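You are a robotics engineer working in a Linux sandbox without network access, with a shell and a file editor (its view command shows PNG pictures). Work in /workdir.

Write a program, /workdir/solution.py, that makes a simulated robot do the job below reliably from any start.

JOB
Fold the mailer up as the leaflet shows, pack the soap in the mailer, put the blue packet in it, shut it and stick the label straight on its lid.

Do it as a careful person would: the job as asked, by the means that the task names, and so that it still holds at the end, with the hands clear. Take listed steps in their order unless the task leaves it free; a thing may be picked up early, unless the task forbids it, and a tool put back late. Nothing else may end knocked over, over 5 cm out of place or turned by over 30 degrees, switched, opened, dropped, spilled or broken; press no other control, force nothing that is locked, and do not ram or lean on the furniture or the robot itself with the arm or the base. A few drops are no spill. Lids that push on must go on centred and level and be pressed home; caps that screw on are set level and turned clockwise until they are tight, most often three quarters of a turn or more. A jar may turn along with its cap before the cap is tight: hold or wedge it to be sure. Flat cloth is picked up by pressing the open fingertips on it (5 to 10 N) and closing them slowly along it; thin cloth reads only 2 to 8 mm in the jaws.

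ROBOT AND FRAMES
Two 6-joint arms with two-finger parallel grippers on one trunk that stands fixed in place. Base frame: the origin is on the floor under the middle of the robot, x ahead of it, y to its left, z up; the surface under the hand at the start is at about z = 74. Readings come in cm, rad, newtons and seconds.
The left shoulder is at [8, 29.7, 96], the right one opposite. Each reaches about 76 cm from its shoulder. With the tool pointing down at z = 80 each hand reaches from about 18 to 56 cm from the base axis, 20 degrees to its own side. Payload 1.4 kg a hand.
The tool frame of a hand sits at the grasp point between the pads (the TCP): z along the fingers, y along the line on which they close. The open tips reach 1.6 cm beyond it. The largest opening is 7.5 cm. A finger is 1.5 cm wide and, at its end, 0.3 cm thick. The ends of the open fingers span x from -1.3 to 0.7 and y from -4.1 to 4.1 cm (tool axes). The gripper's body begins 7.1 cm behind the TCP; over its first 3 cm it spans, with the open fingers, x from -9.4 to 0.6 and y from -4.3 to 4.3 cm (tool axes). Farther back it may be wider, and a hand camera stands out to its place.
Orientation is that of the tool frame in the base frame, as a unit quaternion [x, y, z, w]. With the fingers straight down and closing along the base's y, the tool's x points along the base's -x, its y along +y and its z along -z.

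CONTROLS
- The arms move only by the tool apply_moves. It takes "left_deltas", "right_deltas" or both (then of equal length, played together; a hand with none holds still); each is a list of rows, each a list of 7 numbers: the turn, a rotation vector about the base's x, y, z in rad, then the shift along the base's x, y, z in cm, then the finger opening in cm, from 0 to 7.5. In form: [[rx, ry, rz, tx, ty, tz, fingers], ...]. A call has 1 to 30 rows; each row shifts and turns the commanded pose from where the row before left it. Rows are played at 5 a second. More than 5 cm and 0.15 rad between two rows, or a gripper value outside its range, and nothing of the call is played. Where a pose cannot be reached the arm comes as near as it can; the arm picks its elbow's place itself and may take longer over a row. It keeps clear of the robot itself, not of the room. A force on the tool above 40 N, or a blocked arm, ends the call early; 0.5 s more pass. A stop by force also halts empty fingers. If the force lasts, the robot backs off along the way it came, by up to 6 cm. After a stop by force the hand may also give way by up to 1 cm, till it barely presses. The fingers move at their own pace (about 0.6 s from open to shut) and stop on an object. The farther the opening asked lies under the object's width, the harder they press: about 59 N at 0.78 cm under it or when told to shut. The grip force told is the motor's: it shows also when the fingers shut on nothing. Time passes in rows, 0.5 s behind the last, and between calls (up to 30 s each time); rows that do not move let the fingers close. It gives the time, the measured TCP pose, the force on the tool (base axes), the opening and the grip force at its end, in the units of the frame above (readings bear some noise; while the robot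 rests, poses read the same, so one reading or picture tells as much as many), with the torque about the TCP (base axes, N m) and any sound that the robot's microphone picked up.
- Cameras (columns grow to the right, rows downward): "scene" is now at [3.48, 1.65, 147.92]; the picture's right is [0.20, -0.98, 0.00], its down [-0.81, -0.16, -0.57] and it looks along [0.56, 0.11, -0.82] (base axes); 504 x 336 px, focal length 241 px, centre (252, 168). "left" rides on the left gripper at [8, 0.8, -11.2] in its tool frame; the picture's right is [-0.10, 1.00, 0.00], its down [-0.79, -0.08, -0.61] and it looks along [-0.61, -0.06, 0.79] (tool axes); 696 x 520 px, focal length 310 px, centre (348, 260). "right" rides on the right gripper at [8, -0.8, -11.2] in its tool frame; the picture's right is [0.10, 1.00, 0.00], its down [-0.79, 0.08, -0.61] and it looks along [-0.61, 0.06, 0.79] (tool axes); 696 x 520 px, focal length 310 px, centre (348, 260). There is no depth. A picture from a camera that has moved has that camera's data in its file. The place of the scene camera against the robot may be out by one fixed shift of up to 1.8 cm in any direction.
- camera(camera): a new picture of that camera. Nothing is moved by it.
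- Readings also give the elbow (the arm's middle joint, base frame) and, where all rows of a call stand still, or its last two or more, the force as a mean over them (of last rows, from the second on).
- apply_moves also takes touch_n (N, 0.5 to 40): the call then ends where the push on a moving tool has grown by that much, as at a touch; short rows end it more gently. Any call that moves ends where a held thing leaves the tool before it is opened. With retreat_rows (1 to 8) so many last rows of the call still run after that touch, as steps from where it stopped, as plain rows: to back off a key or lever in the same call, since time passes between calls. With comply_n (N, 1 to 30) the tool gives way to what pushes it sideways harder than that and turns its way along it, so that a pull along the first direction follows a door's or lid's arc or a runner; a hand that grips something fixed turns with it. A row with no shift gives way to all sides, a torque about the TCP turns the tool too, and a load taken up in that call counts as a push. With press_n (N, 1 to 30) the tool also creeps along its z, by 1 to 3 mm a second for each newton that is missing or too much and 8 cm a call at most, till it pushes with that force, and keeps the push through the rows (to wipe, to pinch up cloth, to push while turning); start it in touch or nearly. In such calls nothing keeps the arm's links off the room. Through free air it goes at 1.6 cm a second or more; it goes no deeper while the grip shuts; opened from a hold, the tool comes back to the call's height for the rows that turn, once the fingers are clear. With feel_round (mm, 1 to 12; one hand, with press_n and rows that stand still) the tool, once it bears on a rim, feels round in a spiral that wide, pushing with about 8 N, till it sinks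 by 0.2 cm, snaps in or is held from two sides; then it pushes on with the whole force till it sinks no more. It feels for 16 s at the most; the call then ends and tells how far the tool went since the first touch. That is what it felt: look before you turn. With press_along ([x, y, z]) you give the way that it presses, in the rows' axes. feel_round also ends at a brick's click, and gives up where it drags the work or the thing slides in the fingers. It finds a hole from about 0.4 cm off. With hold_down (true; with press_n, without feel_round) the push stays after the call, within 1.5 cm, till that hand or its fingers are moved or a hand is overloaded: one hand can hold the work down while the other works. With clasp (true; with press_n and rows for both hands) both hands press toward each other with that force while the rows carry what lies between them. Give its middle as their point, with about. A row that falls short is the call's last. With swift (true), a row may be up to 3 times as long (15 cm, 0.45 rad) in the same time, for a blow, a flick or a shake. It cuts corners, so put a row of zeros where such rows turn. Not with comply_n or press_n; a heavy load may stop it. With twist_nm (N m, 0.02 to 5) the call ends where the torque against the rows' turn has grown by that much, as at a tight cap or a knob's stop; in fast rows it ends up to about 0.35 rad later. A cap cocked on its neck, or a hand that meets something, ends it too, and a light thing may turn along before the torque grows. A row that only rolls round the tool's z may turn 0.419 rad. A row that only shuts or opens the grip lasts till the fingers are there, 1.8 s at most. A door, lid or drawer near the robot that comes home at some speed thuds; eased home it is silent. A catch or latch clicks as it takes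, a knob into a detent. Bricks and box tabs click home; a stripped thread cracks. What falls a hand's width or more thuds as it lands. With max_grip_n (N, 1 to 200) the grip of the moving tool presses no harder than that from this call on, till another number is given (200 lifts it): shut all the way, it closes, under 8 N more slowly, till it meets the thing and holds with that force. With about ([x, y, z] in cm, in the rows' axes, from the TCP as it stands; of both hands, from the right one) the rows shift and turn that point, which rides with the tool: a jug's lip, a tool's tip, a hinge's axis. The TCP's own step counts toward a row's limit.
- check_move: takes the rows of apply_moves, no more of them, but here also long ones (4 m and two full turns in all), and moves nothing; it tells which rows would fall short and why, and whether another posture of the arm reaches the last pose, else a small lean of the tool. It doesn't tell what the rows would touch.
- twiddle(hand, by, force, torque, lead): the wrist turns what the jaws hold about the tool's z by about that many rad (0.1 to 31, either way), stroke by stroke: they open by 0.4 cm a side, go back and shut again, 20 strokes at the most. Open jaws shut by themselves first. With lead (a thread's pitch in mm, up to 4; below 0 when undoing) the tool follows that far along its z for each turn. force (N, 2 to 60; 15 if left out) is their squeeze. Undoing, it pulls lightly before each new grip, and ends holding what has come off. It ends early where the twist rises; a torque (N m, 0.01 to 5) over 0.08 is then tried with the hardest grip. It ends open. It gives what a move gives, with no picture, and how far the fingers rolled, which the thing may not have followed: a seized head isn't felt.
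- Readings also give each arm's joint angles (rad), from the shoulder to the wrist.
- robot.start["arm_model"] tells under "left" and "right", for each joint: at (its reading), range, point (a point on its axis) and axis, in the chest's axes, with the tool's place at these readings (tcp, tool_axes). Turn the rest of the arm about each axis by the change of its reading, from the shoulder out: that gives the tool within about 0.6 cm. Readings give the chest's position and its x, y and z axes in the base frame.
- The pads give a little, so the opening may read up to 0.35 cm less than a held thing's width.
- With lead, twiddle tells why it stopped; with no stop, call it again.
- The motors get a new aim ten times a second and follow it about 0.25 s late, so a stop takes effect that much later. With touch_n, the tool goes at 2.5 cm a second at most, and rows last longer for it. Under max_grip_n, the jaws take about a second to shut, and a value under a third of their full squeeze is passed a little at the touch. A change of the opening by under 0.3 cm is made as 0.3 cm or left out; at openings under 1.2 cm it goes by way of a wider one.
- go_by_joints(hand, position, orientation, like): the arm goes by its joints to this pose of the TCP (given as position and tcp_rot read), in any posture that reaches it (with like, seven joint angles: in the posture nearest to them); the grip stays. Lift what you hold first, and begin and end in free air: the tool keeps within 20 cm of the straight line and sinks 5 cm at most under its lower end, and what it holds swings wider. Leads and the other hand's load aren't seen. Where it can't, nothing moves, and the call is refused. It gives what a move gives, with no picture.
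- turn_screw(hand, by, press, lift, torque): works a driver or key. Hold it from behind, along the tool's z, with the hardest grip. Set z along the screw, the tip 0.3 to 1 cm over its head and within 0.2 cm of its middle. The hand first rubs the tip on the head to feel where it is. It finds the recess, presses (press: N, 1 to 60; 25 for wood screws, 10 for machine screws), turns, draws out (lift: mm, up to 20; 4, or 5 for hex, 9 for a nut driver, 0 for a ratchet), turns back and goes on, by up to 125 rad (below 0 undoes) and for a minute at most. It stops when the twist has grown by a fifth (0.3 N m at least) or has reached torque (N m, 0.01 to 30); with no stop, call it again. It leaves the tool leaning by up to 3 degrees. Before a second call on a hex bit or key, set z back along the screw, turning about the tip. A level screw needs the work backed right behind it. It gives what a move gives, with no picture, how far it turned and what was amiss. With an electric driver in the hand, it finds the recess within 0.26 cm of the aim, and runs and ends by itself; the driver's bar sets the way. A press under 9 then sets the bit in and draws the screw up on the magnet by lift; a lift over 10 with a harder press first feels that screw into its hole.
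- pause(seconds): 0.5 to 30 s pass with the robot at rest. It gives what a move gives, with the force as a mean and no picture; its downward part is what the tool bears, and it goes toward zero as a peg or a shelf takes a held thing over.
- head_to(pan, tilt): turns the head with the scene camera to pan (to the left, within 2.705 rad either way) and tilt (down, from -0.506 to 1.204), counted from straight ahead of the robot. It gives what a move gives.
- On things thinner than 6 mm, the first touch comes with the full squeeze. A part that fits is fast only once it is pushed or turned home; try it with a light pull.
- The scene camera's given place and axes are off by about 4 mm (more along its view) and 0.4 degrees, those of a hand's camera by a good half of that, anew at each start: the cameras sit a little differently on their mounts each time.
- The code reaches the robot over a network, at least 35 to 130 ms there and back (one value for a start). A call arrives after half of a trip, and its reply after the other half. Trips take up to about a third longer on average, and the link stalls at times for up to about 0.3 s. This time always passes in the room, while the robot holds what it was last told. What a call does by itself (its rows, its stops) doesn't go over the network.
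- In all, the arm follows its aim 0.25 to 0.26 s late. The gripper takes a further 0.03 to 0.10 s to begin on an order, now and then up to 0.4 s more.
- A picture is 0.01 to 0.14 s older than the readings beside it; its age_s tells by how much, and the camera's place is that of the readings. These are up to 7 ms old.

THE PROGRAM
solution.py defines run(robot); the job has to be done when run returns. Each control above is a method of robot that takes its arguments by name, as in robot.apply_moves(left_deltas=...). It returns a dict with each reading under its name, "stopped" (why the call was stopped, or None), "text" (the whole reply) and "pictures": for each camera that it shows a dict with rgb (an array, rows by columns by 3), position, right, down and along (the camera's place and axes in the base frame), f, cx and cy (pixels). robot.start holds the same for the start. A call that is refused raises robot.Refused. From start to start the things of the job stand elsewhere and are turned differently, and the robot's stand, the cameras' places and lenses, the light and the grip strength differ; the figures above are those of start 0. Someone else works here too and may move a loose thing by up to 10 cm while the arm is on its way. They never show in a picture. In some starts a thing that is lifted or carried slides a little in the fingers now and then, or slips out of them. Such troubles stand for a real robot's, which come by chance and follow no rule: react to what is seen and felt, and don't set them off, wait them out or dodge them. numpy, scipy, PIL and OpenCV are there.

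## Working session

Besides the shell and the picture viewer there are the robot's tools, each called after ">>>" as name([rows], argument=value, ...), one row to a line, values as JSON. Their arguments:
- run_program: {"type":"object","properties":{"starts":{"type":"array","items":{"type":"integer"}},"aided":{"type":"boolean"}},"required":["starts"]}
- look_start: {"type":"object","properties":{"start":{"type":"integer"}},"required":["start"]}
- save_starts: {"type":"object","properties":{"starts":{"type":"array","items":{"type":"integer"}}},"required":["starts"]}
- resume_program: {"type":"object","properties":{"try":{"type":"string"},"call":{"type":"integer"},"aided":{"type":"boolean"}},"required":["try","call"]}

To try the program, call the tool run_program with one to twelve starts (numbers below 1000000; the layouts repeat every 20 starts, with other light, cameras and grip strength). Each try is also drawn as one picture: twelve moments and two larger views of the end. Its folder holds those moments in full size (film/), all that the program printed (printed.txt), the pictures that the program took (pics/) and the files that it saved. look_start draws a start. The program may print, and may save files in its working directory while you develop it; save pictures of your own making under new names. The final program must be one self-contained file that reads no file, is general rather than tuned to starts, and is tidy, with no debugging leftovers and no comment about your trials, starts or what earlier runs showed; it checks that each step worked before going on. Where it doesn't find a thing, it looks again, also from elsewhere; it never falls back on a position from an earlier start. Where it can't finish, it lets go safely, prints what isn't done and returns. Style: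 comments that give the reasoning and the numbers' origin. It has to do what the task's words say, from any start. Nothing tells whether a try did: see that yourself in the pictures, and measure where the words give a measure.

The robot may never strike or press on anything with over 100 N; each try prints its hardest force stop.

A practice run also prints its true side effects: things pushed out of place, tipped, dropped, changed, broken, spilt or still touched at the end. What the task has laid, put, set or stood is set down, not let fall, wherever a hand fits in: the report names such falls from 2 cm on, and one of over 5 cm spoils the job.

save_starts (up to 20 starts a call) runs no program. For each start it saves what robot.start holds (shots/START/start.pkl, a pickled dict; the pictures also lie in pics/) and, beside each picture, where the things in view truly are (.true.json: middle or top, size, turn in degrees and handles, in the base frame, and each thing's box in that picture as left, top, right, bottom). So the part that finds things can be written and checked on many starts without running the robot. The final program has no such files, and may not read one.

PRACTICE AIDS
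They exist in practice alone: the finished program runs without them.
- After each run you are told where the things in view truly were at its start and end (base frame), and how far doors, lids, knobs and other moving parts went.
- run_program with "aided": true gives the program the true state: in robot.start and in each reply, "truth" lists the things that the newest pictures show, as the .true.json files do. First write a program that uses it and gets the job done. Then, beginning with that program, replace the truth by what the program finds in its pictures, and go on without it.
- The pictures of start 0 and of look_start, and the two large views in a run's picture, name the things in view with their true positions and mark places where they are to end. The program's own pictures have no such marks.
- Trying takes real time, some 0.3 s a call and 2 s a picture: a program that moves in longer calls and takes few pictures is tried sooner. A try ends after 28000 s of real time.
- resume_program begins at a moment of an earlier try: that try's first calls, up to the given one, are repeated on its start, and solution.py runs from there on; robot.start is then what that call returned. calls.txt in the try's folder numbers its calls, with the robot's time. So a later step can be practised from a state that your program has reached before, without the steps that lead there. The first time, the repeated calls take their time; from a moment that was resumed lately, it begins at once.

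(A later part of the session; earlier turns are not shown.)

```bash
cd /workdir; cat dev/lib/f_tray.py
```

```text
# --------------------------------------------------------------------------- folding the tray
# A crease springs back to about 0.6 of the angle at which it has been held for some seconds. So
# each flap is folded to about 140 degrees, and then stands nearly square.

MIDDLE = np.array([0.0, 3.84, 0.0])     # of the smallest circle round the flat blank
WALLS = ("front", "back")


def arc(x, crease, radius, angle, toward=1):
    """A point of a wall that is folded by angle about its crease at y = crease."""
    a = np.radians(angle)
    return x, crease + toward * radius * np.cos(a), CARD / 2 + radius * np.sin(a)


def keyed(key, table):
    """Interpolate the columns of a table whose first column is the key."""
    keys, *columns = np.array(table, float).T
    return [np.interp(key, keys, column) for column in columns]


def pressing(frame, points, gap=0.0):
    """(cost, pose) options for pressing on card at these points.

    Pitched by 12 degrees, the hand has its wrist over the fingertips and does not give way.
    """
    tilts = [(0, 12), (0, 19), (0, 6), (0, 26)] + ([] if gap else [(7, 12), (-7, 12)])
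    return [(0.04 * np.hypot(lean, pitch - 12) + 0.15 * k, frame @ hand(x, y, CARD, yaw, lean, pitch, gap, TOE)[0])
            for k, (x, y) in enumerate(points) for yaw in range(-180, 180, 15) for lean, pitch in tilts]


def hold(rig, arm, points, gaps, force, beside=(), lid_angles=(), height=3.0):
    """Pin the blank to the table at one of the points, clear of the other hand and of the lid.

    The wider the fingers' gap, the better they keep the blank from turning.
    """
    options = [(1.5 * cost + 0.3 * (max(gaps) - gap), [(T, gap)])
               for gap in gaps for cost, T in pressing(rig.mailer.frame, points, gap)]
    states = [rig.mailer.changed(dict(back=angle, rock=0)) for angle in lid_angles]
    (T, gap), = rig.choose(arm, options, states, placed(rig.mailer.frame, rig.other(arm), beside))
    rig.travel(arm, shift(z=height) @ T, gap)
    rig.go(arm, shift(z=0.3) @ T, speed=6)
    rig.press(arm, force)
    rig.expect(dict(rock=0))


def blank_way(rig, goal):
    """Rows of (x, y, yaw) of the blank's middle that take it to goal past the feeder and the clutter."""
    start, end = (np.r_[at(F, MIDDLE)[:2], yaw_of(F)] for F in (rig.mailer.frame, goal))
    edge = at(inv(rig.mailer.frame), rig.mailer.balls()[:, :3])
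    fixed = [block for name, block in rig.blocks.items() if name not in GOODS]
    ways = []
    for spin in np.array([0, 360, -360]) + wrap(end[2] - start[2]):
        last = np.r_[end[:2], start[2] + spin]
        ways.append([start, last])
        for x in range(-8, 9, 4):           # or by way of a place with room to turn
            for y in range(-12, 17, 4):
                pivot = end[:2] + [x, y]
                ways.append([start, np.r_[pivot, start[2]], np.r_[pivot, last[2]], last])
    best = (np.inf, None)
    for way in ways:
        legs = np.linalg.norm(np.diff(way, axis=0) * [1, 1, 0.2], axis=1)
        if legs.sum() < best[0]:
            rows = np.vstack([np.linspace(a, b, int(leg / 1.5) + 2)[1:] for a, b, leg in zip(way, way[1:], legs)])
            points = np.vstack([at(blank_frame(row), edge) for row in rows])
            room = min(block.gaps(as_balls(points)).min() for block in fixed)
            cost = legs.sum() + 20 * max(1.5 - room, 0)
            if cost < best[0]:
                best = (cost, np.vstack([start, rows]))
    return best[1]


def blank_frame(row):
    return on_table(*row) @ shift(*-MIDDLE)


def slide_blank(rig, goal):
    """Slide and turn the blank to goal, under a fingertip of each hand."""
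    for _ in range(15):
        off = inv(goal) @ rig.mailer.frame
        if np.linalg.norm(at(off, MIDDLE) - MIDDLE) < 1.5 and abs(yaw_of(off)) < 5:
            return
        rows = blank_way(rig, goal)
        rows = rows[:max(np.count_nonzero(np.abs(rows[:, 2] - rows[0, 2]) < 55), 2)]
        while not drag(rig, rows):
            if len(rows) == 2:
                raise Failed("the blank is out of reach")
            rows = rows[:2 * len(rows) // 3]
    raise Failed("the blank does not follow the hands")


# A pressed panel rubs on the table at its corners, so only the small ones follow a fingertip round a turn.
SMALL_PANELS = np.array([(end * x, y, 0) for end in (1, -1)
                         for x, y in ((11, -7.5), (12, 0), (17.5, 0), (11, 7.5), (10, 16))])
BETWEEN_WALLS = np.array([(x, 0, 0) for x in (-17.5, -12, -2, 2, 12, 17.5)])


def leading(way):
    """Aim ahead of each waypoint by what the soft wrist trails as it drags: up to 2.4 cm."""
    steps = np.diff([at(T, FINGERTIP) for T, _ in way], axis=0)
    lags = np.interp(np.cumsum(np.linalg.norm(steps, axis=1)), [0, 0.6, 4.3], [0, 1.2, 2.4])
    return [moved(shift(*lag * unit(step)), grip) for grip, step, lag in zip(way[1:], steps, lags)]


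def drag(rig, rows):
    """One stroke along these rows, if the hands can make it."""
    frames = [blank_frame(rows[k]) for k in np.unique(np.linspace(0, len(rows) - 1, 7).round().astype(int))]
    mailers = [rig.mailer.moved(frame) for frame in frames]
    midway = blend(frames[0], frames[-1], 0.5)
    ways, points = {}, SMALL_PANELS if rig.mailer["front"] < 45 else BETWEEN_WALLS
    for arm in rig.arms:
        handy = 38, rows[:, 1].mean() + 13 * arm.side, TABLE
        nearest = points[np.argsort(np.linalg.norm(at(midway, points) - handy, axis=1))[:3], :2]
        options = [(cost, [(shift(z=0.3) @ frame @ T, 0) for frame in frames])
                   for cost, T in pressing(np.eye(4), nearest)]
        try:
            ways[arm] = rig.choose(arm, [(cost, way[:1] + leading(way)) for cost, way in options],
                                   mailers, ways.get(rig.left, ()))
        except Failed:
            return False
        points = points[np.linalg.norm(at(frames[0], points) - ways[arm][0][0][:3, 3], axis=1) > 18]
    for arm in rig.arms:
        rig.travel(arm, shift(z=2.7) @ ways[arm][0][0], 0)
        rig.engage(arm)
    if alike(rig.see().frame, frames[0], 1, 3):         # else it has been moved meanwhile
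        rig.follow({arm: way[:1] for arm, way in ways.items()})
        rig.follow({arm: [STAY] * 5 + way[1:] + [STAY] for arm, way in ways.items()}, 4,
                   press_n=5, press_along=[0, 0, -1])
        rig.follow({arm: [(shift(z=3) @ arm.here, 0)] for arm in rig.arms})
        rig.see(guesses=[mailer.state for mailer in mailers[::-3]])
    for arm in rig.arms:
        arm.command, arm.anchor = arm.reading.copy(), None
    return True


def scoop(out, z, yaw=4, lean=12, pitch=0):
    """The heel of the outer fingertip, this far out from the flat tuck flap's side edge."""
    return hand(7.72 + out, 22.9, z, yaw, lean, pitch, 5, HEEL, 1)


# Aimed 2.1 cm into that edge, the heel presses it with about 5 N and stays 0.4 cm under its aim.
# Friction takes the edge up about 0.4 cm: enough to dip the toe, swing it underneath and lean.
SCOOPING = [(-2.1, 0.7), (-2.1, 1.0, 2, 12, 18), (-1.5, 1.3, -12, 25, 25), (-1, 1.45, -8, 42, 30)]


def under_tuck(angle, out=-0.8):
    """That finger under the edge, with the whole lid raised by angle. It turns to face the rising lid."""
    yaw, pitch = keyed(angle, [(20, -8, 30), (70, 12, 20)])
    return hand(*arc(7.72 + out, WALL_Y, 16.3, angle), yaw, 42, pitch, 5, TOE, 1, 1.5)


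RAISING = [under_tuck(angle) for angle in range(14, 70, 11)]        # any farther, the lid meets the holding arm
BENT = 18       # a lid bent up this far can rock the front edge high enough for a finger to pass under


def scoop_lid(rig, arm):
    rig.engage(arm)
    # The fingertip has to skim the table, so feel where that is.
    rig.move(arm, [scoop(0.7, 3), scoop(0.7, 0.6)])
    rig.settle(arm, placed(arm.anchor, arm, [scoop(0.7, 0.6)])[0][0])
    rig.feel(arm, shift(z=-1.3) @ arm.aim, 4, 0.7)
    table = arm.anchor @ shift(z=rig.fingertip(arm, HEEL, 1)[2])
    rig.press(rig.other(arm), 30)       # anew, for a stop ends the other hand's push too
    # It leaves the table slowly: only then does its push pass from the table to the edge.
    for rows, speed in ([(0.7, -0.3), (0.7, -0.3), (-2.1, -0.3)], 1.5), (SCOOPING[:1], 0.5), (SCOOPING[1:], 3.5):
        rig.follow({arm: placed(table, arm, [scoop(*row) for row in rows]) + [STAY]}, speed)
    rig.move(arm, RAISING)
    rig.wait(2.5)
    rig.move(arm, RAISING[:0:-1] + [under_tuck(24, 2.5), under_tuck(30, 4)])
    rig.see(["back"], [dict(back=24), dict(back=3)])


def lift_lid(rig):
    """Nothing of the flat blank can be gripped: first bend its whole lid up off the table."""
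    left, right = rig.arms
    if rig.mailer["back"] > BENT:
        return
    slide_blank(rig, rig.sites["lift"])
    rig.approach(left, scoop(0.7, 3))
    rig.engage(left)
    hold(rig, right, [(3, 0.5), (5, 0)], [7], 12, [scoop(*row) for row in SCOOPING] + RAISING, [68])
    pinned = rig.see().frame
    for _ in range(3):
        scoop_lid(rig, left)
        if rig.mailer["back"] > BENT or not alike(rig.mailer.frame, pinned, 2, 5):
            break
    left.anchor = None
    rig.lift_off(right, 6)
    if rig.mailer["back"] <= BENT:
        raise Failed("the lid did not come up")


def under_front(rock, depth, gap, out, lean):
    """The lower finger reaching under the front wall's edge, with the blank rocked back."""
    grip = hand(*arc(4.5, WALL_Y, 15.55, rock, -1), 90, lean + min(rock - 24, 0), 35, gap, 0, -1, depth / 0.82)
    return moved(shift(0.7 * depth, -out), grip)


def front_grip(angle, gap=0, radius=2.6, x=5.0, pitch=30):
    """The fingers astride the front wall, which is folded by angle."""
    return hand(*arc(x, -WALL_Y, radius, angle, -1), 90, angle - 90, pitch, gap)


def see_walls(rig):
    """Look at the blank, which lies on its floor or has rocked back onto its bent lid."""
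    return rig.see([*WALLS, "rock"], [dict(front=front, rock=rock) for front in (rig.mailer["front"], 30)
                                      for rock in (0, rig.mailer["back"])])


def fold_front(rig):
    """Pressing the bent lid flat rocks the front wall off the table; pinch it and fold it over."""
    left, right = rig.arms
    if see_walls(rig)["front"] > 60:
        return
    lift_lid(rig)
    bend = rig.mailer["back"]
    rig.approach(right, under_front(bend, -2, 4, 1.2, -10))
    rig.engage(right)
    (T, _), = rig.choose(left, [(cost, [(T, 0)]) for cost, T in pressing(rig.mailer.frame, [(-4, 17)])],
                         [rig.mailer.changed(dict(back=0, rock=0))], [(right.here, 4)])
    rig.travel(left, shift(*(8 * UP - rig.mailer.frame[:3, 1])) @ T, 0)
    rig.go(left, shift(z=0.3) @ T, speed=6)
    rig.engage(left)
    rig.expect(dict(rock=bend))
    rock = rig.see(["back", "rock"])["rock"]
    rig.engage(right)
    rig.move(right, [under_front(rock, 0.8, 4, 1.2, -10), under_front(rock, 2.7, 3.8, 0.2, -20)])
    rig.lift_off(left, 9)
    rig.approach(left, hand(22, 12, 12, 0, 20, 15))
    rig.pinch(right, 25, "front wall")

    def grip(angle, radius, gap=0):
        return front_grip(angle, gap, radius, 4.5, 35)

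    right.anchor = right.anchor @ shift(y=1.5)
    rig.move(right, [grip(70, 4.2), grip(90, 4.2)])
    rig.mailer = rig.mailer.moved(right.anchor).changed(dict(front=86, rock=0))
    rig.carry(right, grip(90, 4.2), rig.sites["walls"])
    # With the crease set down on the table, the floor lies against it and the wall folds.
    rig.feel(right, shift(z=-2.7) @ right.aim, 5, 1.5)
    radius = rig.fingertip(right)[2] - CARD / 2
    rig.move(right, [grip(angle, radius) for angle in (102, 110, 122, 130, 138, 146)])
    rig.wait(10)
    rig.move(right, [grip(angle, radius) for angle in (130, 110, 88)])
    rig.move(right, [(None, 6.5), STAY])        # wide, for the lid's weight rocks the blank back again
    rig.move(right, [grip(92, 11, 6.5)])
    right.anchor = None
    if see_walls(rig)["front"] <= 60:
        raise Failed("the front wall did not stay up")


def behind_lid(angle, x=5.5):
    """The shut fingers under the lid and back wall, which are folded as one by angle."""
    radius, lean, pitch = (np.interp(angle, *keys) for keys in (
        ([100, 130], [15.6, 11]), ([30, 130], [48, 8]), ([30, 80], [15, 0])))
    return hand(*arc(x, WALL_Y, radius, angle), 0, lean, pitch, 0, TOE)


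BESIDE_LID = [hand(x, 22, z, 0, 48, 15, 0, TOE) for x, z in ((11, 4), (9.5, 2), (5.5, 2))]


def fold_back(rig):
    left, right = rig.arms
    if not alike(see_walls(rig).frame, rig.sites["walls"], 3, 8):
        slide_blank(rig, rig.sites["walls"])
    if rig.mailer["back"] > 72:
        return
    rig.approach(left, BESIDE_LID[0])
    rig.engage(left)
    hold(rig, right, [(17.5, 0), (17.5, -1.5)], [4.5, 2.5], 25, [behind_lid(angle) for angle in (60, 90, 120, 148)],
         range(60, 141, 10), 3 + 0.12 * rig.mailer["rock"])
    rig.see(WALLS)
    rig.engage(left)
    rig.move(left, BESIDE_LID + [behind_lid(angle) for angle in range(28, 149, 10)], 8)
    rig.wait(10)
    rig.move(left, [behind_lid(angle) for angle in range(140, 55, -10)], 8)
    left.anchor = None
    rig.see(WALLS, [dict(back=82), dict(back=55), {}])
    rig.lift_off(right)
    if not alike(rig.mailer.frame, rig.sites["walls"], 3, 8):
        raise Failed("the blank slid away under the hand")
    if rig.mailer["back"] < 72:
        raise Failed("the back wall did not stay up")


def take_front(rig, arm):
    for _ in range(2):
        frame = rig.see(loose_creases(rig)).frame
        above, astride = rig.choose(arm, [          # near the trunk, the hand has to lean away from it
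            (0.08 * lean, placed(frame @ shift(y=-0.5 - 0.07 * lean), arm,
                                 [front_grip(90 + lean, 5, radius) for radius in (7.5, 2.6)])) for lean in (0, 6, 12)])
        rig.travel(arm, *above)
    rig.engage(arm)
    rig.go(arm, *astride, speed=6)
    rig.pinch(arm, 25, "front wall")


def hold_front(rig, arm, angle, site):
    """Take the mailer to a site by its front wall, and hold it down there."""
    if arm.anchor is None:
        take_front(rig, arm)
    rig.move(arm, [front_grip(angle)])
    rig.carry(arm, front_grip(angle), site)
    rig.move(arm, [moved(shift(z=-0.3), front_grip(angle))])
    rig.expect(dict(front=angle))


def leave_front(rig, arm, angle):
    rig.move(arm, [front_grip(angle), front_grip(angle, 3)])
    rig.move(arm, [front_grip(angle, 3, 8)])
    arm.anchor = None


def fetch(rig, site):
    """Have the right hand bring the folded tray to a site, unless it lies there."""
    if not alike(rig.see().frame, site, 1.5, 6):
        hold_front(rig, rig.right, 90, site)
        leave_front(rig, rig.right, 90)


def loose_creases(rig):
    """The creases that stand wherever they have sprung back to. A locked side holds the walls square."""
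    return () if rig.mailer["inner+"] > 89 else WALLS


def pushing(panel, angles, point, attitude):
    """The shut fingers against a panel's outer face, their tip over a point of the flat blank."""
    P = folded(angles)[panel]
    T = hand(*at(P, [*point, 0]), *attitude)[0]
    balls = HAND_BALLS[HAND_BALLS[:, 4] != 0]
    p = at(inv(P) @ T, balls[:, :3])
    normals, offsets = PANEL_SIDES[panel]
    over = (p[:, :2] @ normals.T - offsets).max(1) < 0.5 * balls[:, 3]
    return shift(*-P[:3, 2] * np.max((p[:, 2] + balls[:, 3])[over], initial=0)) @ T, 0


# For each flap: where to push it, from which side the hand comes, and rows of (flap's angle, yaw,
# lean, pitch) that keep the hand clear of the lid and of the other hand. The ears are pushed low:
# higher up, the push would tip their wall and not fold them.
PUSHES = {
    "back ear+": ((13.0, 6.5), (3, 0, 2.5), [(-15, 10, 42, 0), (0, 10, 42, 0), (50, 3, 34, 29), (95, -4, 33, 32),
                                            (142, -4, 29, 39)]),
    "front ear+": ((13.0, -6.6), (3, 0, 2.5), [(-15, 34, 33, 21), (0, 34, 33, 21), (50, 33, 18, 21),
                                              (95, 35, 10, 40), (142, 70, 10, 40)]),
    "wing+": ((11.6, 15.5), (3, 0, 1), [(-18, 95, 8, 42), (0, 95, 8, 42), (50, 95, -5, 42), (95, 95, -36, 42),
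                                       (142, 85, -55, 42)]),
    "tuck": ((3, 24.1), (1, 0, 2.5), [(-10, 90, -35, 30), (36, 90, -35, 30), (80, 90, -12, 30),
                                      (142, 90, -30, 30)]),
}


def flap_way(flap, angles):
    """The fingers' way to a flap and round with it, with the other creases at these angles."""
    point, side, attitudes = PUSHES[flap]
    creases = {name: angles.get(name, 0) for name in (*WALLS, "lid")}
    way = [pushing(flap, {**creases, flap: angle}, point, keyed(angle, attitudes))
           for angle in (attitudes[0][0], *range(0, 150, 18))]
    return [moved(shift(*side), way[0])] + way


def fold_flap(rig, arm, flap, loose):
    """Fold an ear, a wing or the tuck flap, at this hand's end, while the other hand holds on."""
    name = flap.replace("+", arm.end)
    if rig.mailer[name] > 65:
        return
    rig.approach(arm, flap_way(flap, rig.mailer.state)[0])
    way = flap_way(flap, rig.see(loose).state)
    rig.engage(arm)
    rig.move(arm, way[:3], 7)
    if "ear" in flap:
        rig.move(arm, way[3:], 7)
    elif not rig.push(arm, placed(arm.anchor, arm, way[3:])):       # a long crease holds the wrist back
        raise Failed(f"the {flap.strip('+')} does not give")
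    rig.wait(6)
    rig.move(arm, way[:4:-1] + [moved(shift(*1.3 * np.array(PUSHES[flap][1])), way[5])], 8)
    arm.anchor = None
    # A front ear has only card behind it, however it stands; the side wall's click will vouch for it.
    angles = (84,) if "front" in flap else (84, 30, 0)
    if rig.see(loose, [{name: angle} for angle in angles])[name] < 65:
        raise Failed(f"the {flap.strip('+')} did not stay folded")


def fold_ears(rig, arm):
    """Fold in the two ears at this hand's end, while the other hand holds the front wall."""
    holder = rig.other(arm)
    hold_front(rig, holder, 84, rig.sites["ears" + arm.end])
    for ear in ("back ear+", "front ear+"):
        fold_flap(rig, arm, ear, ["back"])
    if arm is rig.left:         # else the holder stays for the side wall
        leave_front(rig, holder, 84)


def lid_grip(pitch, gap=0, out=0, back=90):
    """The fingers round the upright lid, coming from the side across the flat wing."""
    return moved(shift(y=WALL_Y) @ rx(back - 90), hand(6.3 + out, 0, 9.3 + 0.5 * out, 90, 0, pitch, gap))


STEEP, LEVEL = 55, 72       # pitches of that grip: steep, it holds better but pinches the tuck flap too


def take_lid(rig, pitch):
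    """Pinch the lid with the left hand, stand it upright and hold the mailer down by it."""
    left = rig.left
    for _ in range(2):
        back = rig.see(loose_creases(rig))["back"]
        rig.approach(left, lid_grip(pitch, 4, 7, back))
    rig.engage(left)
    rig.move(left, [lid_grip(pitch, 4, 0, back)], 8)
    rig.pinch(left, 40, "lid")
    rig.move(left, [lid_grip(pitch), moved(shift(z=-0.5), lid_grip(pitch))], 4)
    rig.expect(dict(back=90, lid=0))


def leave_lid(rig, pitch):
    rig.move(rig.left, [lid_grip(pitch), STAY, (None, 4), STAY, lid_grip(pitch, 4, 8)], 8)
    rig.left.anchor = None


# --------------------------------------------------------------------------- the double side walls
# A side has three creases: under its outer wall, under its narrow rim and under its inner wall.

LOCKED = (90, 81, 99)
SPRUNG = [(0, 0, 0), (25, 0, 0), (52, 0, 0), (52, 35, 10), (52, 55, 20), (52, 52, 64)]  # let go at any stage
HALF_ROLLED = (92, 60, 20)
TIPPED = 14                 # how far the mailer is tipped to get a finger under a flat side
# Rows of (sum of the three angles, the hand's lean, pitch and gap, how far out on the blank the
# inner fingertip is, and how far under the card). At first the side's edge rests on that finger's
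# back; later its tip pushes, and the hand opens so that the other comes down behind the outer wall.
ROLLING = [(0, 65, 3, 0, 17.9, 2.8), (60, 28, 9, 1, 18.2, 1.2), (90, 15, 13, 4.3, 18.5, 0.5),
           (110, 13, 15, 6.5, 18.7, 0.25), (150, 8, 18, 6.5, 19.1, 0.25), (200, 8, 22, 6.5, 19.1, 0.25),
           (245, 0, 24, 4.5, 19.1, 0.25)]


def side_creases(angles, end="+"):
    return {name + end: angle for name, angle in zip(("side", "rim", "inner"), angles)}


def under_side(angles, clear=0.0):
    """The inner finger under a side's far end."""
    lean, pitch, gap, out, under = keyed(sum(angles), ROLLING)
    return hand(*at(folded(side_creases(angles))["inner+"], [out, -2, -under - clear]), 0, lean, pitch, gap, 0, -1)


def tilt(angle, pivot):
    """Raises the +x end by angle about the line x = pivot."""
    return shift(x=pivot) @ ry(-angle) @ shift(x=-pivot)


def side_entry(angles, pivot):
    """The fingers' way in under the tipped mailer's side, low enough to pass however it sags."""
    low = moved(tilt(TIPPED, pivot), under_side(angles, 2.8))
    return drawn_back(low, 5.5), low


def round_side(angle, gap):
    """The fingers round a side that has been rolled but is not locked, its outer wall at angle."""
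    return moved(tilt(angle - 92, SIDE_X), hand(7.3, -2, 4, 0, 8, 22, gap))


def side_grip(gap, z=2.3):
    """The fingers astride a side's double wall."""
    return hand(9.0, -1.6, z, 0, 0, 24, gap)


def see_side(rig, arm, *likely):
    """The angles of the side at this hand's end."""
    mailer = rig.see(loose_creases(rig), [side_creases(angles, arm.end) for angles in (*likely, *SPRUNG, LOCKED)])
    return np.array([mailer[name] for name in side_creases(LOCKED, arm.end)])


def roll(rig, arm, angles, *stages):
    """Lead the side's far end on from these angles through the stages. Returns the last angles."""
    for stage in np.maximum(angles, stages):
        rig.move(arm, [under_side(between) for between in np.linspace(angles, stage, 7)[1:]])
        angles = stage
    return angles


def raise_side(rig, arm, angles, holding, pivot):
    """Stand a side's outer wall up and begin to roll the rest over. Returns its angles.

    The other hand tips the mailer about x = pivot, so that this one can get under the side.
    holding(k) is its grip, from k = 0 (tipped) to 1 (down again).
    """
    holder = rig.other(arm)
    rolled = sum(angles) > 150      # a finger under its end would then push the outer wall outward
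    entry = (drawn_back(round_side(angles[0], 7), 5), round_side(angles[0], 7)) if rolled else side_entry(angles, pivot)
    rig.approach(arm, entry[0])
    rig.see(loose_creases(rig))
    rig.engage(arm)
    if rolled:
        rig.move(holder, [holding(1)], 5)
        rig.move(arm, [*entry] + [round_side(angle, 4.8) for angle in np.linspace(angles[0], 92, 5)])
        return np.r_[92, angles[1:]]

    def together(k):
        return (moved(tilt(TIPPED * (1 - k), pivot), under_side(np.maximum(angles, (10 + 50 * k, 0, 0)))),
                moved(tilt(-TIPPED * (1 - k), -pivot), holding(k)))

    under, held = zip(*map(together, np.linspace(0, 1, 5)))
    rig.move(holder, held[:1], 5)
    rig.move(arm, [*entry, under[0]])
    rig.follow({arm: placed(arm.anchor, arm, under[1:]), holder: placed(holder.anchor, holder, held[1:])}, 6)
    if holder.gap < CARD / 2:
        raise Failed("the mailer slipped out of the fingers")
    angles = roll(rig, arm, np.maximum(angles, (60, 0, 0)), (92, 15, 12), HALF_ROLLED)
    if see_side(rig, arm, angles)[0] < 70:
        raise Failed("a side wall did not come up")
    return angles


def lock_side(rig, arm, angles):
    """Roll the inner wall down, and squeeze the double wall until its tab clicks into the floor's slot.

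    A hard squeeze drags the tab across the floor, but tilts the rim; under a light one the rim can
    settle, and a push down seats the tab.
    """
    heard = rig.clicks
    rig.engage(arm)
    roll(rig, arm, angles, (92, 92, 30), (92, 92, 65))
    for _ in range(4):
        for gap, z in ((3, 1.9), (2.2, 1.8), (1.2, 2.2)):
            if gap < arm.gap_command:
                rig.move(arm, [side_grip(gap, z), STAY], 3, max_grip_n=45)
        rig.move(arm, [side_grip(0)] + [STAY] * 8, 4, max_grip_n=7)
        if arm.gap < 2 * CARD:
            raise Failed("a side wall got away")
        for z in (1.8, 1.3, 0.8):
            if rig.clicks == heard:
                rig.move(arm, [side_grip(0, z), STAY], 2)
        rig.move(arm, [(None, 1.6)])
        rig.move(arm, [side_grip(1.6)], 4)
        if rig.clicks > heard:
            return
    # Let it spring open between the fingers, or it would cling to them.
    rig.move(arm, [round_side(92, 4.8), round_side(52, 4.8), round_side(52, 7), drawn_back(round_side(52, 7), 5)])
    rig.expect(side_creases(SPRUNG[-1], arm.end))
    raise Failed("a side wall did not click into the floor")


def expect_locked(rig, arm):
    rig.expect(dict.fromkeys((*WALLS, "front ear" + arm.end, "back ear" + arm.end), 90))
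    rig.expect(side_creases(LOCKED, arm.end))


def first_side(rig):
    left, right = rig.arms
    angles = see_side(rig, right)
    if tuple(angles) != LOCKED:
        hold_front(rig, left, 84, rig.sites["side+"])
        # Lifted, the mailer hangs from its front wall at 78 degrees. Set down, that wall is pressed
        # down and square; its ear then rubs on the outer wall and keeps it so.
        angles = raise_side(rig, right, angles,
                            lambda k: moved(tilt(1.5 * k, 20), front_grip(78 if k == 0 else 84 + 7 * k)), -20)
        rig.expect({"front": 90, **side_creases(angles)})
        leave_front(rig, left, 90)
        take_lid(rig, STEEP)        # while the back wall leans, its ear's corner stands in the rim's way
        lock_side(rig, right, angles)
        rig.pinch(right, 15, "side wall")
        leave_lid(rig, STEEP)
    expect_locked(rig, right)


def hold_side(rig):
    """Have the right hand pinch the locked right side, by which it can carry the mailer."""
    right = rig.right
    if right.anchor is None:
        rig.approach(right, side_grip(4, 9))
        rig.see()
        rig.engage(right)
        rig.move(right, [side_grip(4, 9), side_grip(4)])
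        rig.pinch(right, 15, "side wall")


def second_side(rig):
    left, right = rig.arms
    rig.approach(left, hand(22, -2, 16, 0, 25, 10))
    angles = see_side(rig, left)
    hold_side(rig)
    if tuple(angles) != LOCKED:
        rig.carry(right, side_grip(0), rig.sites["side-"])
        lock_side(rig, left, raise_side(rig, left, angles, lambda k: side_grip(0, 2.3 - 0.3 * k), -9.5))
        leave_side(rig, left)
    expect_locked(rig, left)
    rig.carry(right, side_grip(0), rig.sites["pack"])
    leave_side(rig, right)


def leave_side(rig, arm):
    rig.move(arm, [(None, 4)])
    rig.move(arm, [side_grip(4, 9)])
    arm.anchor = None
    rig.rest(arm)
```

```bash
cd /workdir; cat dev/lib/h_main.py; cat /tmp/t.py 2>/dev/null
```

```text
# --------------------------------------------------------------------------- laying out the work

def stages(rig):
    """For each stage: where the mailer lies best for the arms on a bare table, how it is folded
    then, and the widest poses of the left and the right hand."""
    walls = dict(front=84, back=82)
    ears = dict.fromkeys(("front", "back", "front ear-", "back ear-", "front ear+", "back ear+"), 90)
    side = {**ears, "side+": 90, "rim+": 90, "inner+": 90}
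    tray = {**side, "side-": 90, "rim-": 90, "inner-": 90}
    pushes = {flap: flap_way(flap, walls if "ear" in flap else tray)[::3] for flap in PUSHES}
    ear_pushes = pushes["front ear+"] + pushes["back ear+"]

    def rolling(pivot):
        return [*side_entry(SPRUNG[0], pivot), under_side((60, 0, 0)), under_side(HALF_ROLLED), side_grip(4, 9)]

    return {
        "lift": ((33.5, 5, -60), {}, [scoop(0.7, 0), scoop(*SCOOPING[1]), under_tuck(6), RAISING[-1]],
                 [under_front(25, -2, 4, 1.2, -10), under_front(25, 2.7, 3.8, 0.2, -20)]),
        "walls": ((33.5, 5, -99), dict(front=86), [BESIDE_LID[0], BESIDE_LID[-1], behind_lid(90), behind_lid(148)],
                  [moved(shift(y=-2), front_grip(96, 5)), front_grip(146, 0, 4.2, 4.5, 35),
                   hand(17.5, 0, CARD, 90, 0, 12, 2.5)]),
        "ears-": ((39, 4, -90), walls, ear_pushes, [front_grip(84, 4)]),
        "ears+": ((39, 4, -90), walls, [front_grip(84, 4)], ear_pushes),
        "side+": ((39, 4, -90), ears, [front_grip(78, 4), lid_grip(STEEP, 4, 7, 70)], rolling(-20)),
        "side-": ((39, 4, -90), side, rolling(-9.5), [side_grip(0)]),
        "pack": ((42, 4, -52), tray, [hand(-4.6, 0, z, 90, 0, 22, 6) for z in (1, 9)],
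                 [side_grip(0), side_grip(4, 9), front_grip(90, 5)]),
        "flaps": ((39, 4, -90), tray, [lid_grip(LEVEL), lid_grip(LEVEL, 4, 8)],
                  [front_grip(90)] + pushes["wing+"] + pushes["tuck"]),
        "wing": ((39, 4, -90), tray, pushes["wing+"], [front_grip(90)]),
        "shut": ((39, 4, -90), tray, [WATCHING],
                 [front_grip(90), *wedge_entry(-5), wedge(50, -47, 2.3), wedge(80, -47, 2.3), wedge(90, 2, 5, 15)]
                 + [moved(ON_LID, grip) for grip in LabelGrip(lower_finger(rig), 20 * lower_finger(rig)).laying()]),
    }


def choose_site(rig, best_place, angles, *grips, goods=()):
    """The place nearest to the best one at which mailer and hands keep clear of what stands about.

    Round the given goods, it leaves room for a hand.
    """
    edge = at(shift(z=-TABLE), Mailer(0, 0, 0).changed(angles).balls()[:, :3])
    fixed = [block for name, block in rig.blocks.items() if name not in GOODS]

    def rooms(site):
        yield rig.over_table(at(site, rectangle((2 * SIDE_X, 2 * WALL_Y)))) + 1
        balls = as_balls(at(site, edge))
        yield min(block.gaps(balls).min() for block in fixed) - 1
        yield from (room_round(rig, name, rig.mailer.moved(site)) - ELBOW_ROOM for name in goods)
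        for arm, way in zip(rig.arms, grips):
            for T, gap in placed(site, arm, way):
                yield 25 * arm.slack(T) - 1.5
                balls = arm_balls(arm, T, gap)
                yield min(TRUNK.gaps(balls).min() - 1.5, *(block.gaps(balls).min() - 0.5 for block in fixed))

    offsets = np.array(list(product(range(-8, 9, 1), range(-12, 21, 2), range(-24, 25, 4))))
    costs = np.linalg.norm(offsets * [0.1, 0.05, 0.04], axis=1)
    best, chosen = -np.inf, None
    for k in np.argsort(costs):
        site, room = on_table(*(offsets[k] + best_place)), 1.5
        for each in rooms(site) if room - costs[k] > best else ():
            room = min(room, each)
            if room - costs[k] <= best:
                break
        if room - costs[k] > best:
            best, chosen = room - costs[k], site
    return chosen


def survey(rig):
    """Calibrate, find everything on the table, and decide where each stage is to be done."""
    rig.mailer, rig.blocks = None, {}
    rig.mailer = calibrate(rig)
    view = rig.overview()
    rig.table = table_outline(view)
    for name in ("feeder", *GOODS):
        look_for(rig, name)
    for k, block in enumerate(find_clutter(view, rig.mailer, list(rig.blocks.values()))):
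        rig.blocks[f"thing {k + 1}"] = block
    rig.sites = {name: choose_site(rig, *stage) for name, stage in stages(rig).items()}


def work_area(rig):
    """Balls on all that the mailer and the hands will sweep close over the table."""
    balls = [rig.mailer.moved(blank_frame(row)).balls() for row in blank_way(rig, rig.sites["lift"])[1::2]]
    for name, (_, angles, *grips) in stages(rig).items():
        balls.append(rig.mailer.moved(rig.sites[name]).changed(angles).balls())
        balls += [arm_balls(arm, *grip) for arm, way in zip(rig.arms, grips)
                  for grip in placed(rig.sites[name], arm, way)]
    balls = np.vstack(balls)
    return balls[balls[:, 2] - balls[:, 3] < TABLE + 5]


def make_room(rig):
    """Put the goods aside if they lie where the mailer is to be folded."""
    left = rig.left
    rig.see()
    area = work_area(rig)
    for name in GOODS:
        look_for(rig, name)
        if rig.blocks[name].gaps(area).min() > 2:
            continue
        spots = np.array([(x, y, TABLE, 0) for x in range(24, 53) for y in range(20, 64)
                          if 22 < np.hypot(x - left.foot[0], y - left.foot[1]) < 46])
        room = np.min([ball_gaps(spots, area), [rig.over_table([spot[:3]]) + 2 for spot in spots]]
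                      + [block.gaps(spots) for other, block in rig.blocks.items() if other != name], axis=0)
        x, y = spots[np.argmax(np.minimum(room, 9) - 0.02 * np.hypot(*(spots[:, :2] - HANDY).T)), :2]
        goal = pick_up(rig, name, [on_table(x, y, yaw) for yaw in range(0, 360, 45)])
        rig.travel(left, shift(z=3.5) @ goal, speed=15)
        if not set_down(rig, name, goal, 3.5):
            raise Failed(f"something is in the way of the {name}")
        rig.rest(left)
        look_for(rig, name)


# --------------------------------------------------------------------------- the job

STEPS = (
    ("finding the things", survey),
    ("making room", make_room),
    ("folding the front wall", fold_front),
    ("folding the back wall", fold_back),
    ("folding the left ears", lambda rig: fold_ears(rig, rig.left)),
    ("folding the right ears", lambda rig: fold_ears(rig, rig.right)),
    ("locking the right side", first_side),
    ("locking the left side", second_side),
    ("packing the soap", lambda rig: pack(rig, "soap")),
    ("packing the blue packet", lambda rig: pack(rig, "packet")),
    ("folding the right wing and the tuck flap", fold_flaps),
    ("folding the left wing", fold_last_wing),
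    ("shutting the lid", shut_lid),
    ("laying the label on the lid", lay_label),
    ("pressing the label down", press_label),
    ("checking that the label is straight", check_label),
)


def let_go(rig):
    """Set down what is carried, free both hands and take them out of the way.

    A label that has not touched anything yet is kept for the next attempt.
    """
    keeping = None if rig.label_grip is None else rig.right
    for arm in rig.arms:
        arm.command = arm.reading.copy()
        if arm is not keeping:
            if len(arm.load):
                rig.feel(arm, shift(z=TABLE + TIP - arm.here[2, 3]) @ arm.here, 4, 2.5)
            if arm.gap > arm.gap_command + CARD / 2 or arm.anchor is not None and arm.gap < CARD:
                rig.follow({arm: [(None, min(arm.gap + 1.5, 7.5))] * 2})
            arm.load = NO_LOAD
    for arm in rig.arms:
        if arm.anchor is not None or rig.clearance(arm, arm_balls(arm, arm.here, arm.gap)) < 1:
            back = [shift(z=0.3 * d) @ arm.here @ shift(z=-d) for d in range(1, 8)]
            rig.follow({arm: [(T, None) for T in back if arm.slack(T) > 0] + [STAY]}, 5)
        arm.command, arm.anchor = arm.reading.copy(), None
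    for arm in rig.arms:
        try:
            rig.rest(arm)
        except Failed as why:
            print(f"The {arm.name} hand stays where it is: {why}.")


def attempt(rig, name, step):
    for _ in range(4):
        try:
            step(rig)
            return True
        except (Failed, rig.robot.Refused, ValueError, cv2.error) as why:    # the last two: nothing to fit to
            print(f"Trouble in {name}: {why}.")
        try:
            let_go(rig)
        except rig.robot.Refused as why:
            print(f"The hands could not be freed: {why}.")
    return False


def run(robot):
    rig = Rig(robot)
    for k, (name, step) in enumerate(STEPS):
        if not attempt(rig, name, step):
            print("Not done: " + ", ".join(name for name, _ in STEPS[k:]) + ".")
            return
    print("The mailer is folded, packed, shut and labelled.")
import sys; sys.path.insert(0,'/workdir/dev'); sys.path.insert(0,'/workdir')
from vv import *
class Rb: start={}; Refused=Exception
rig=restore(Rb,'runs/082_start104/keep_10.pkl'); arm=rig.right
rig.left.command=rig.left.reading=rig.left.to_reading(rig.rest_pose(rig.left))
for site in((45.1,5.9,-46),(45,6,-48),(42,4,-52),(42,8,-52),(39,4,-52),(39,8,-52)):
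    rig.mailer=rig.mailer.moved(on_table(*site)); frame=rig.mailer.frame; print(site)
    for lean in(0,6,12):
        print('  ',[near(rig,arm,T,g,1,list(PANELS)+['table']) for T,g in placed(frame@shift(y=-.5-.07*lean),arm,[front_grip(90+lean,5,r) for r in(7.5,2.6)])])
    print('  side',[near(rig,arm,T,g,1,list(PANELS)+['table']) for T,g in placed(frame,arm,[side_grip(0),side_grip(4,9)])])
print({k:(np.round(b.frame[:2,3]),b.size) for k,b in rig.blocks.items()}, {k:(np.round(T[:2,3]),round(yaw_of(T))) for k,T in rig.sites.items()})
```

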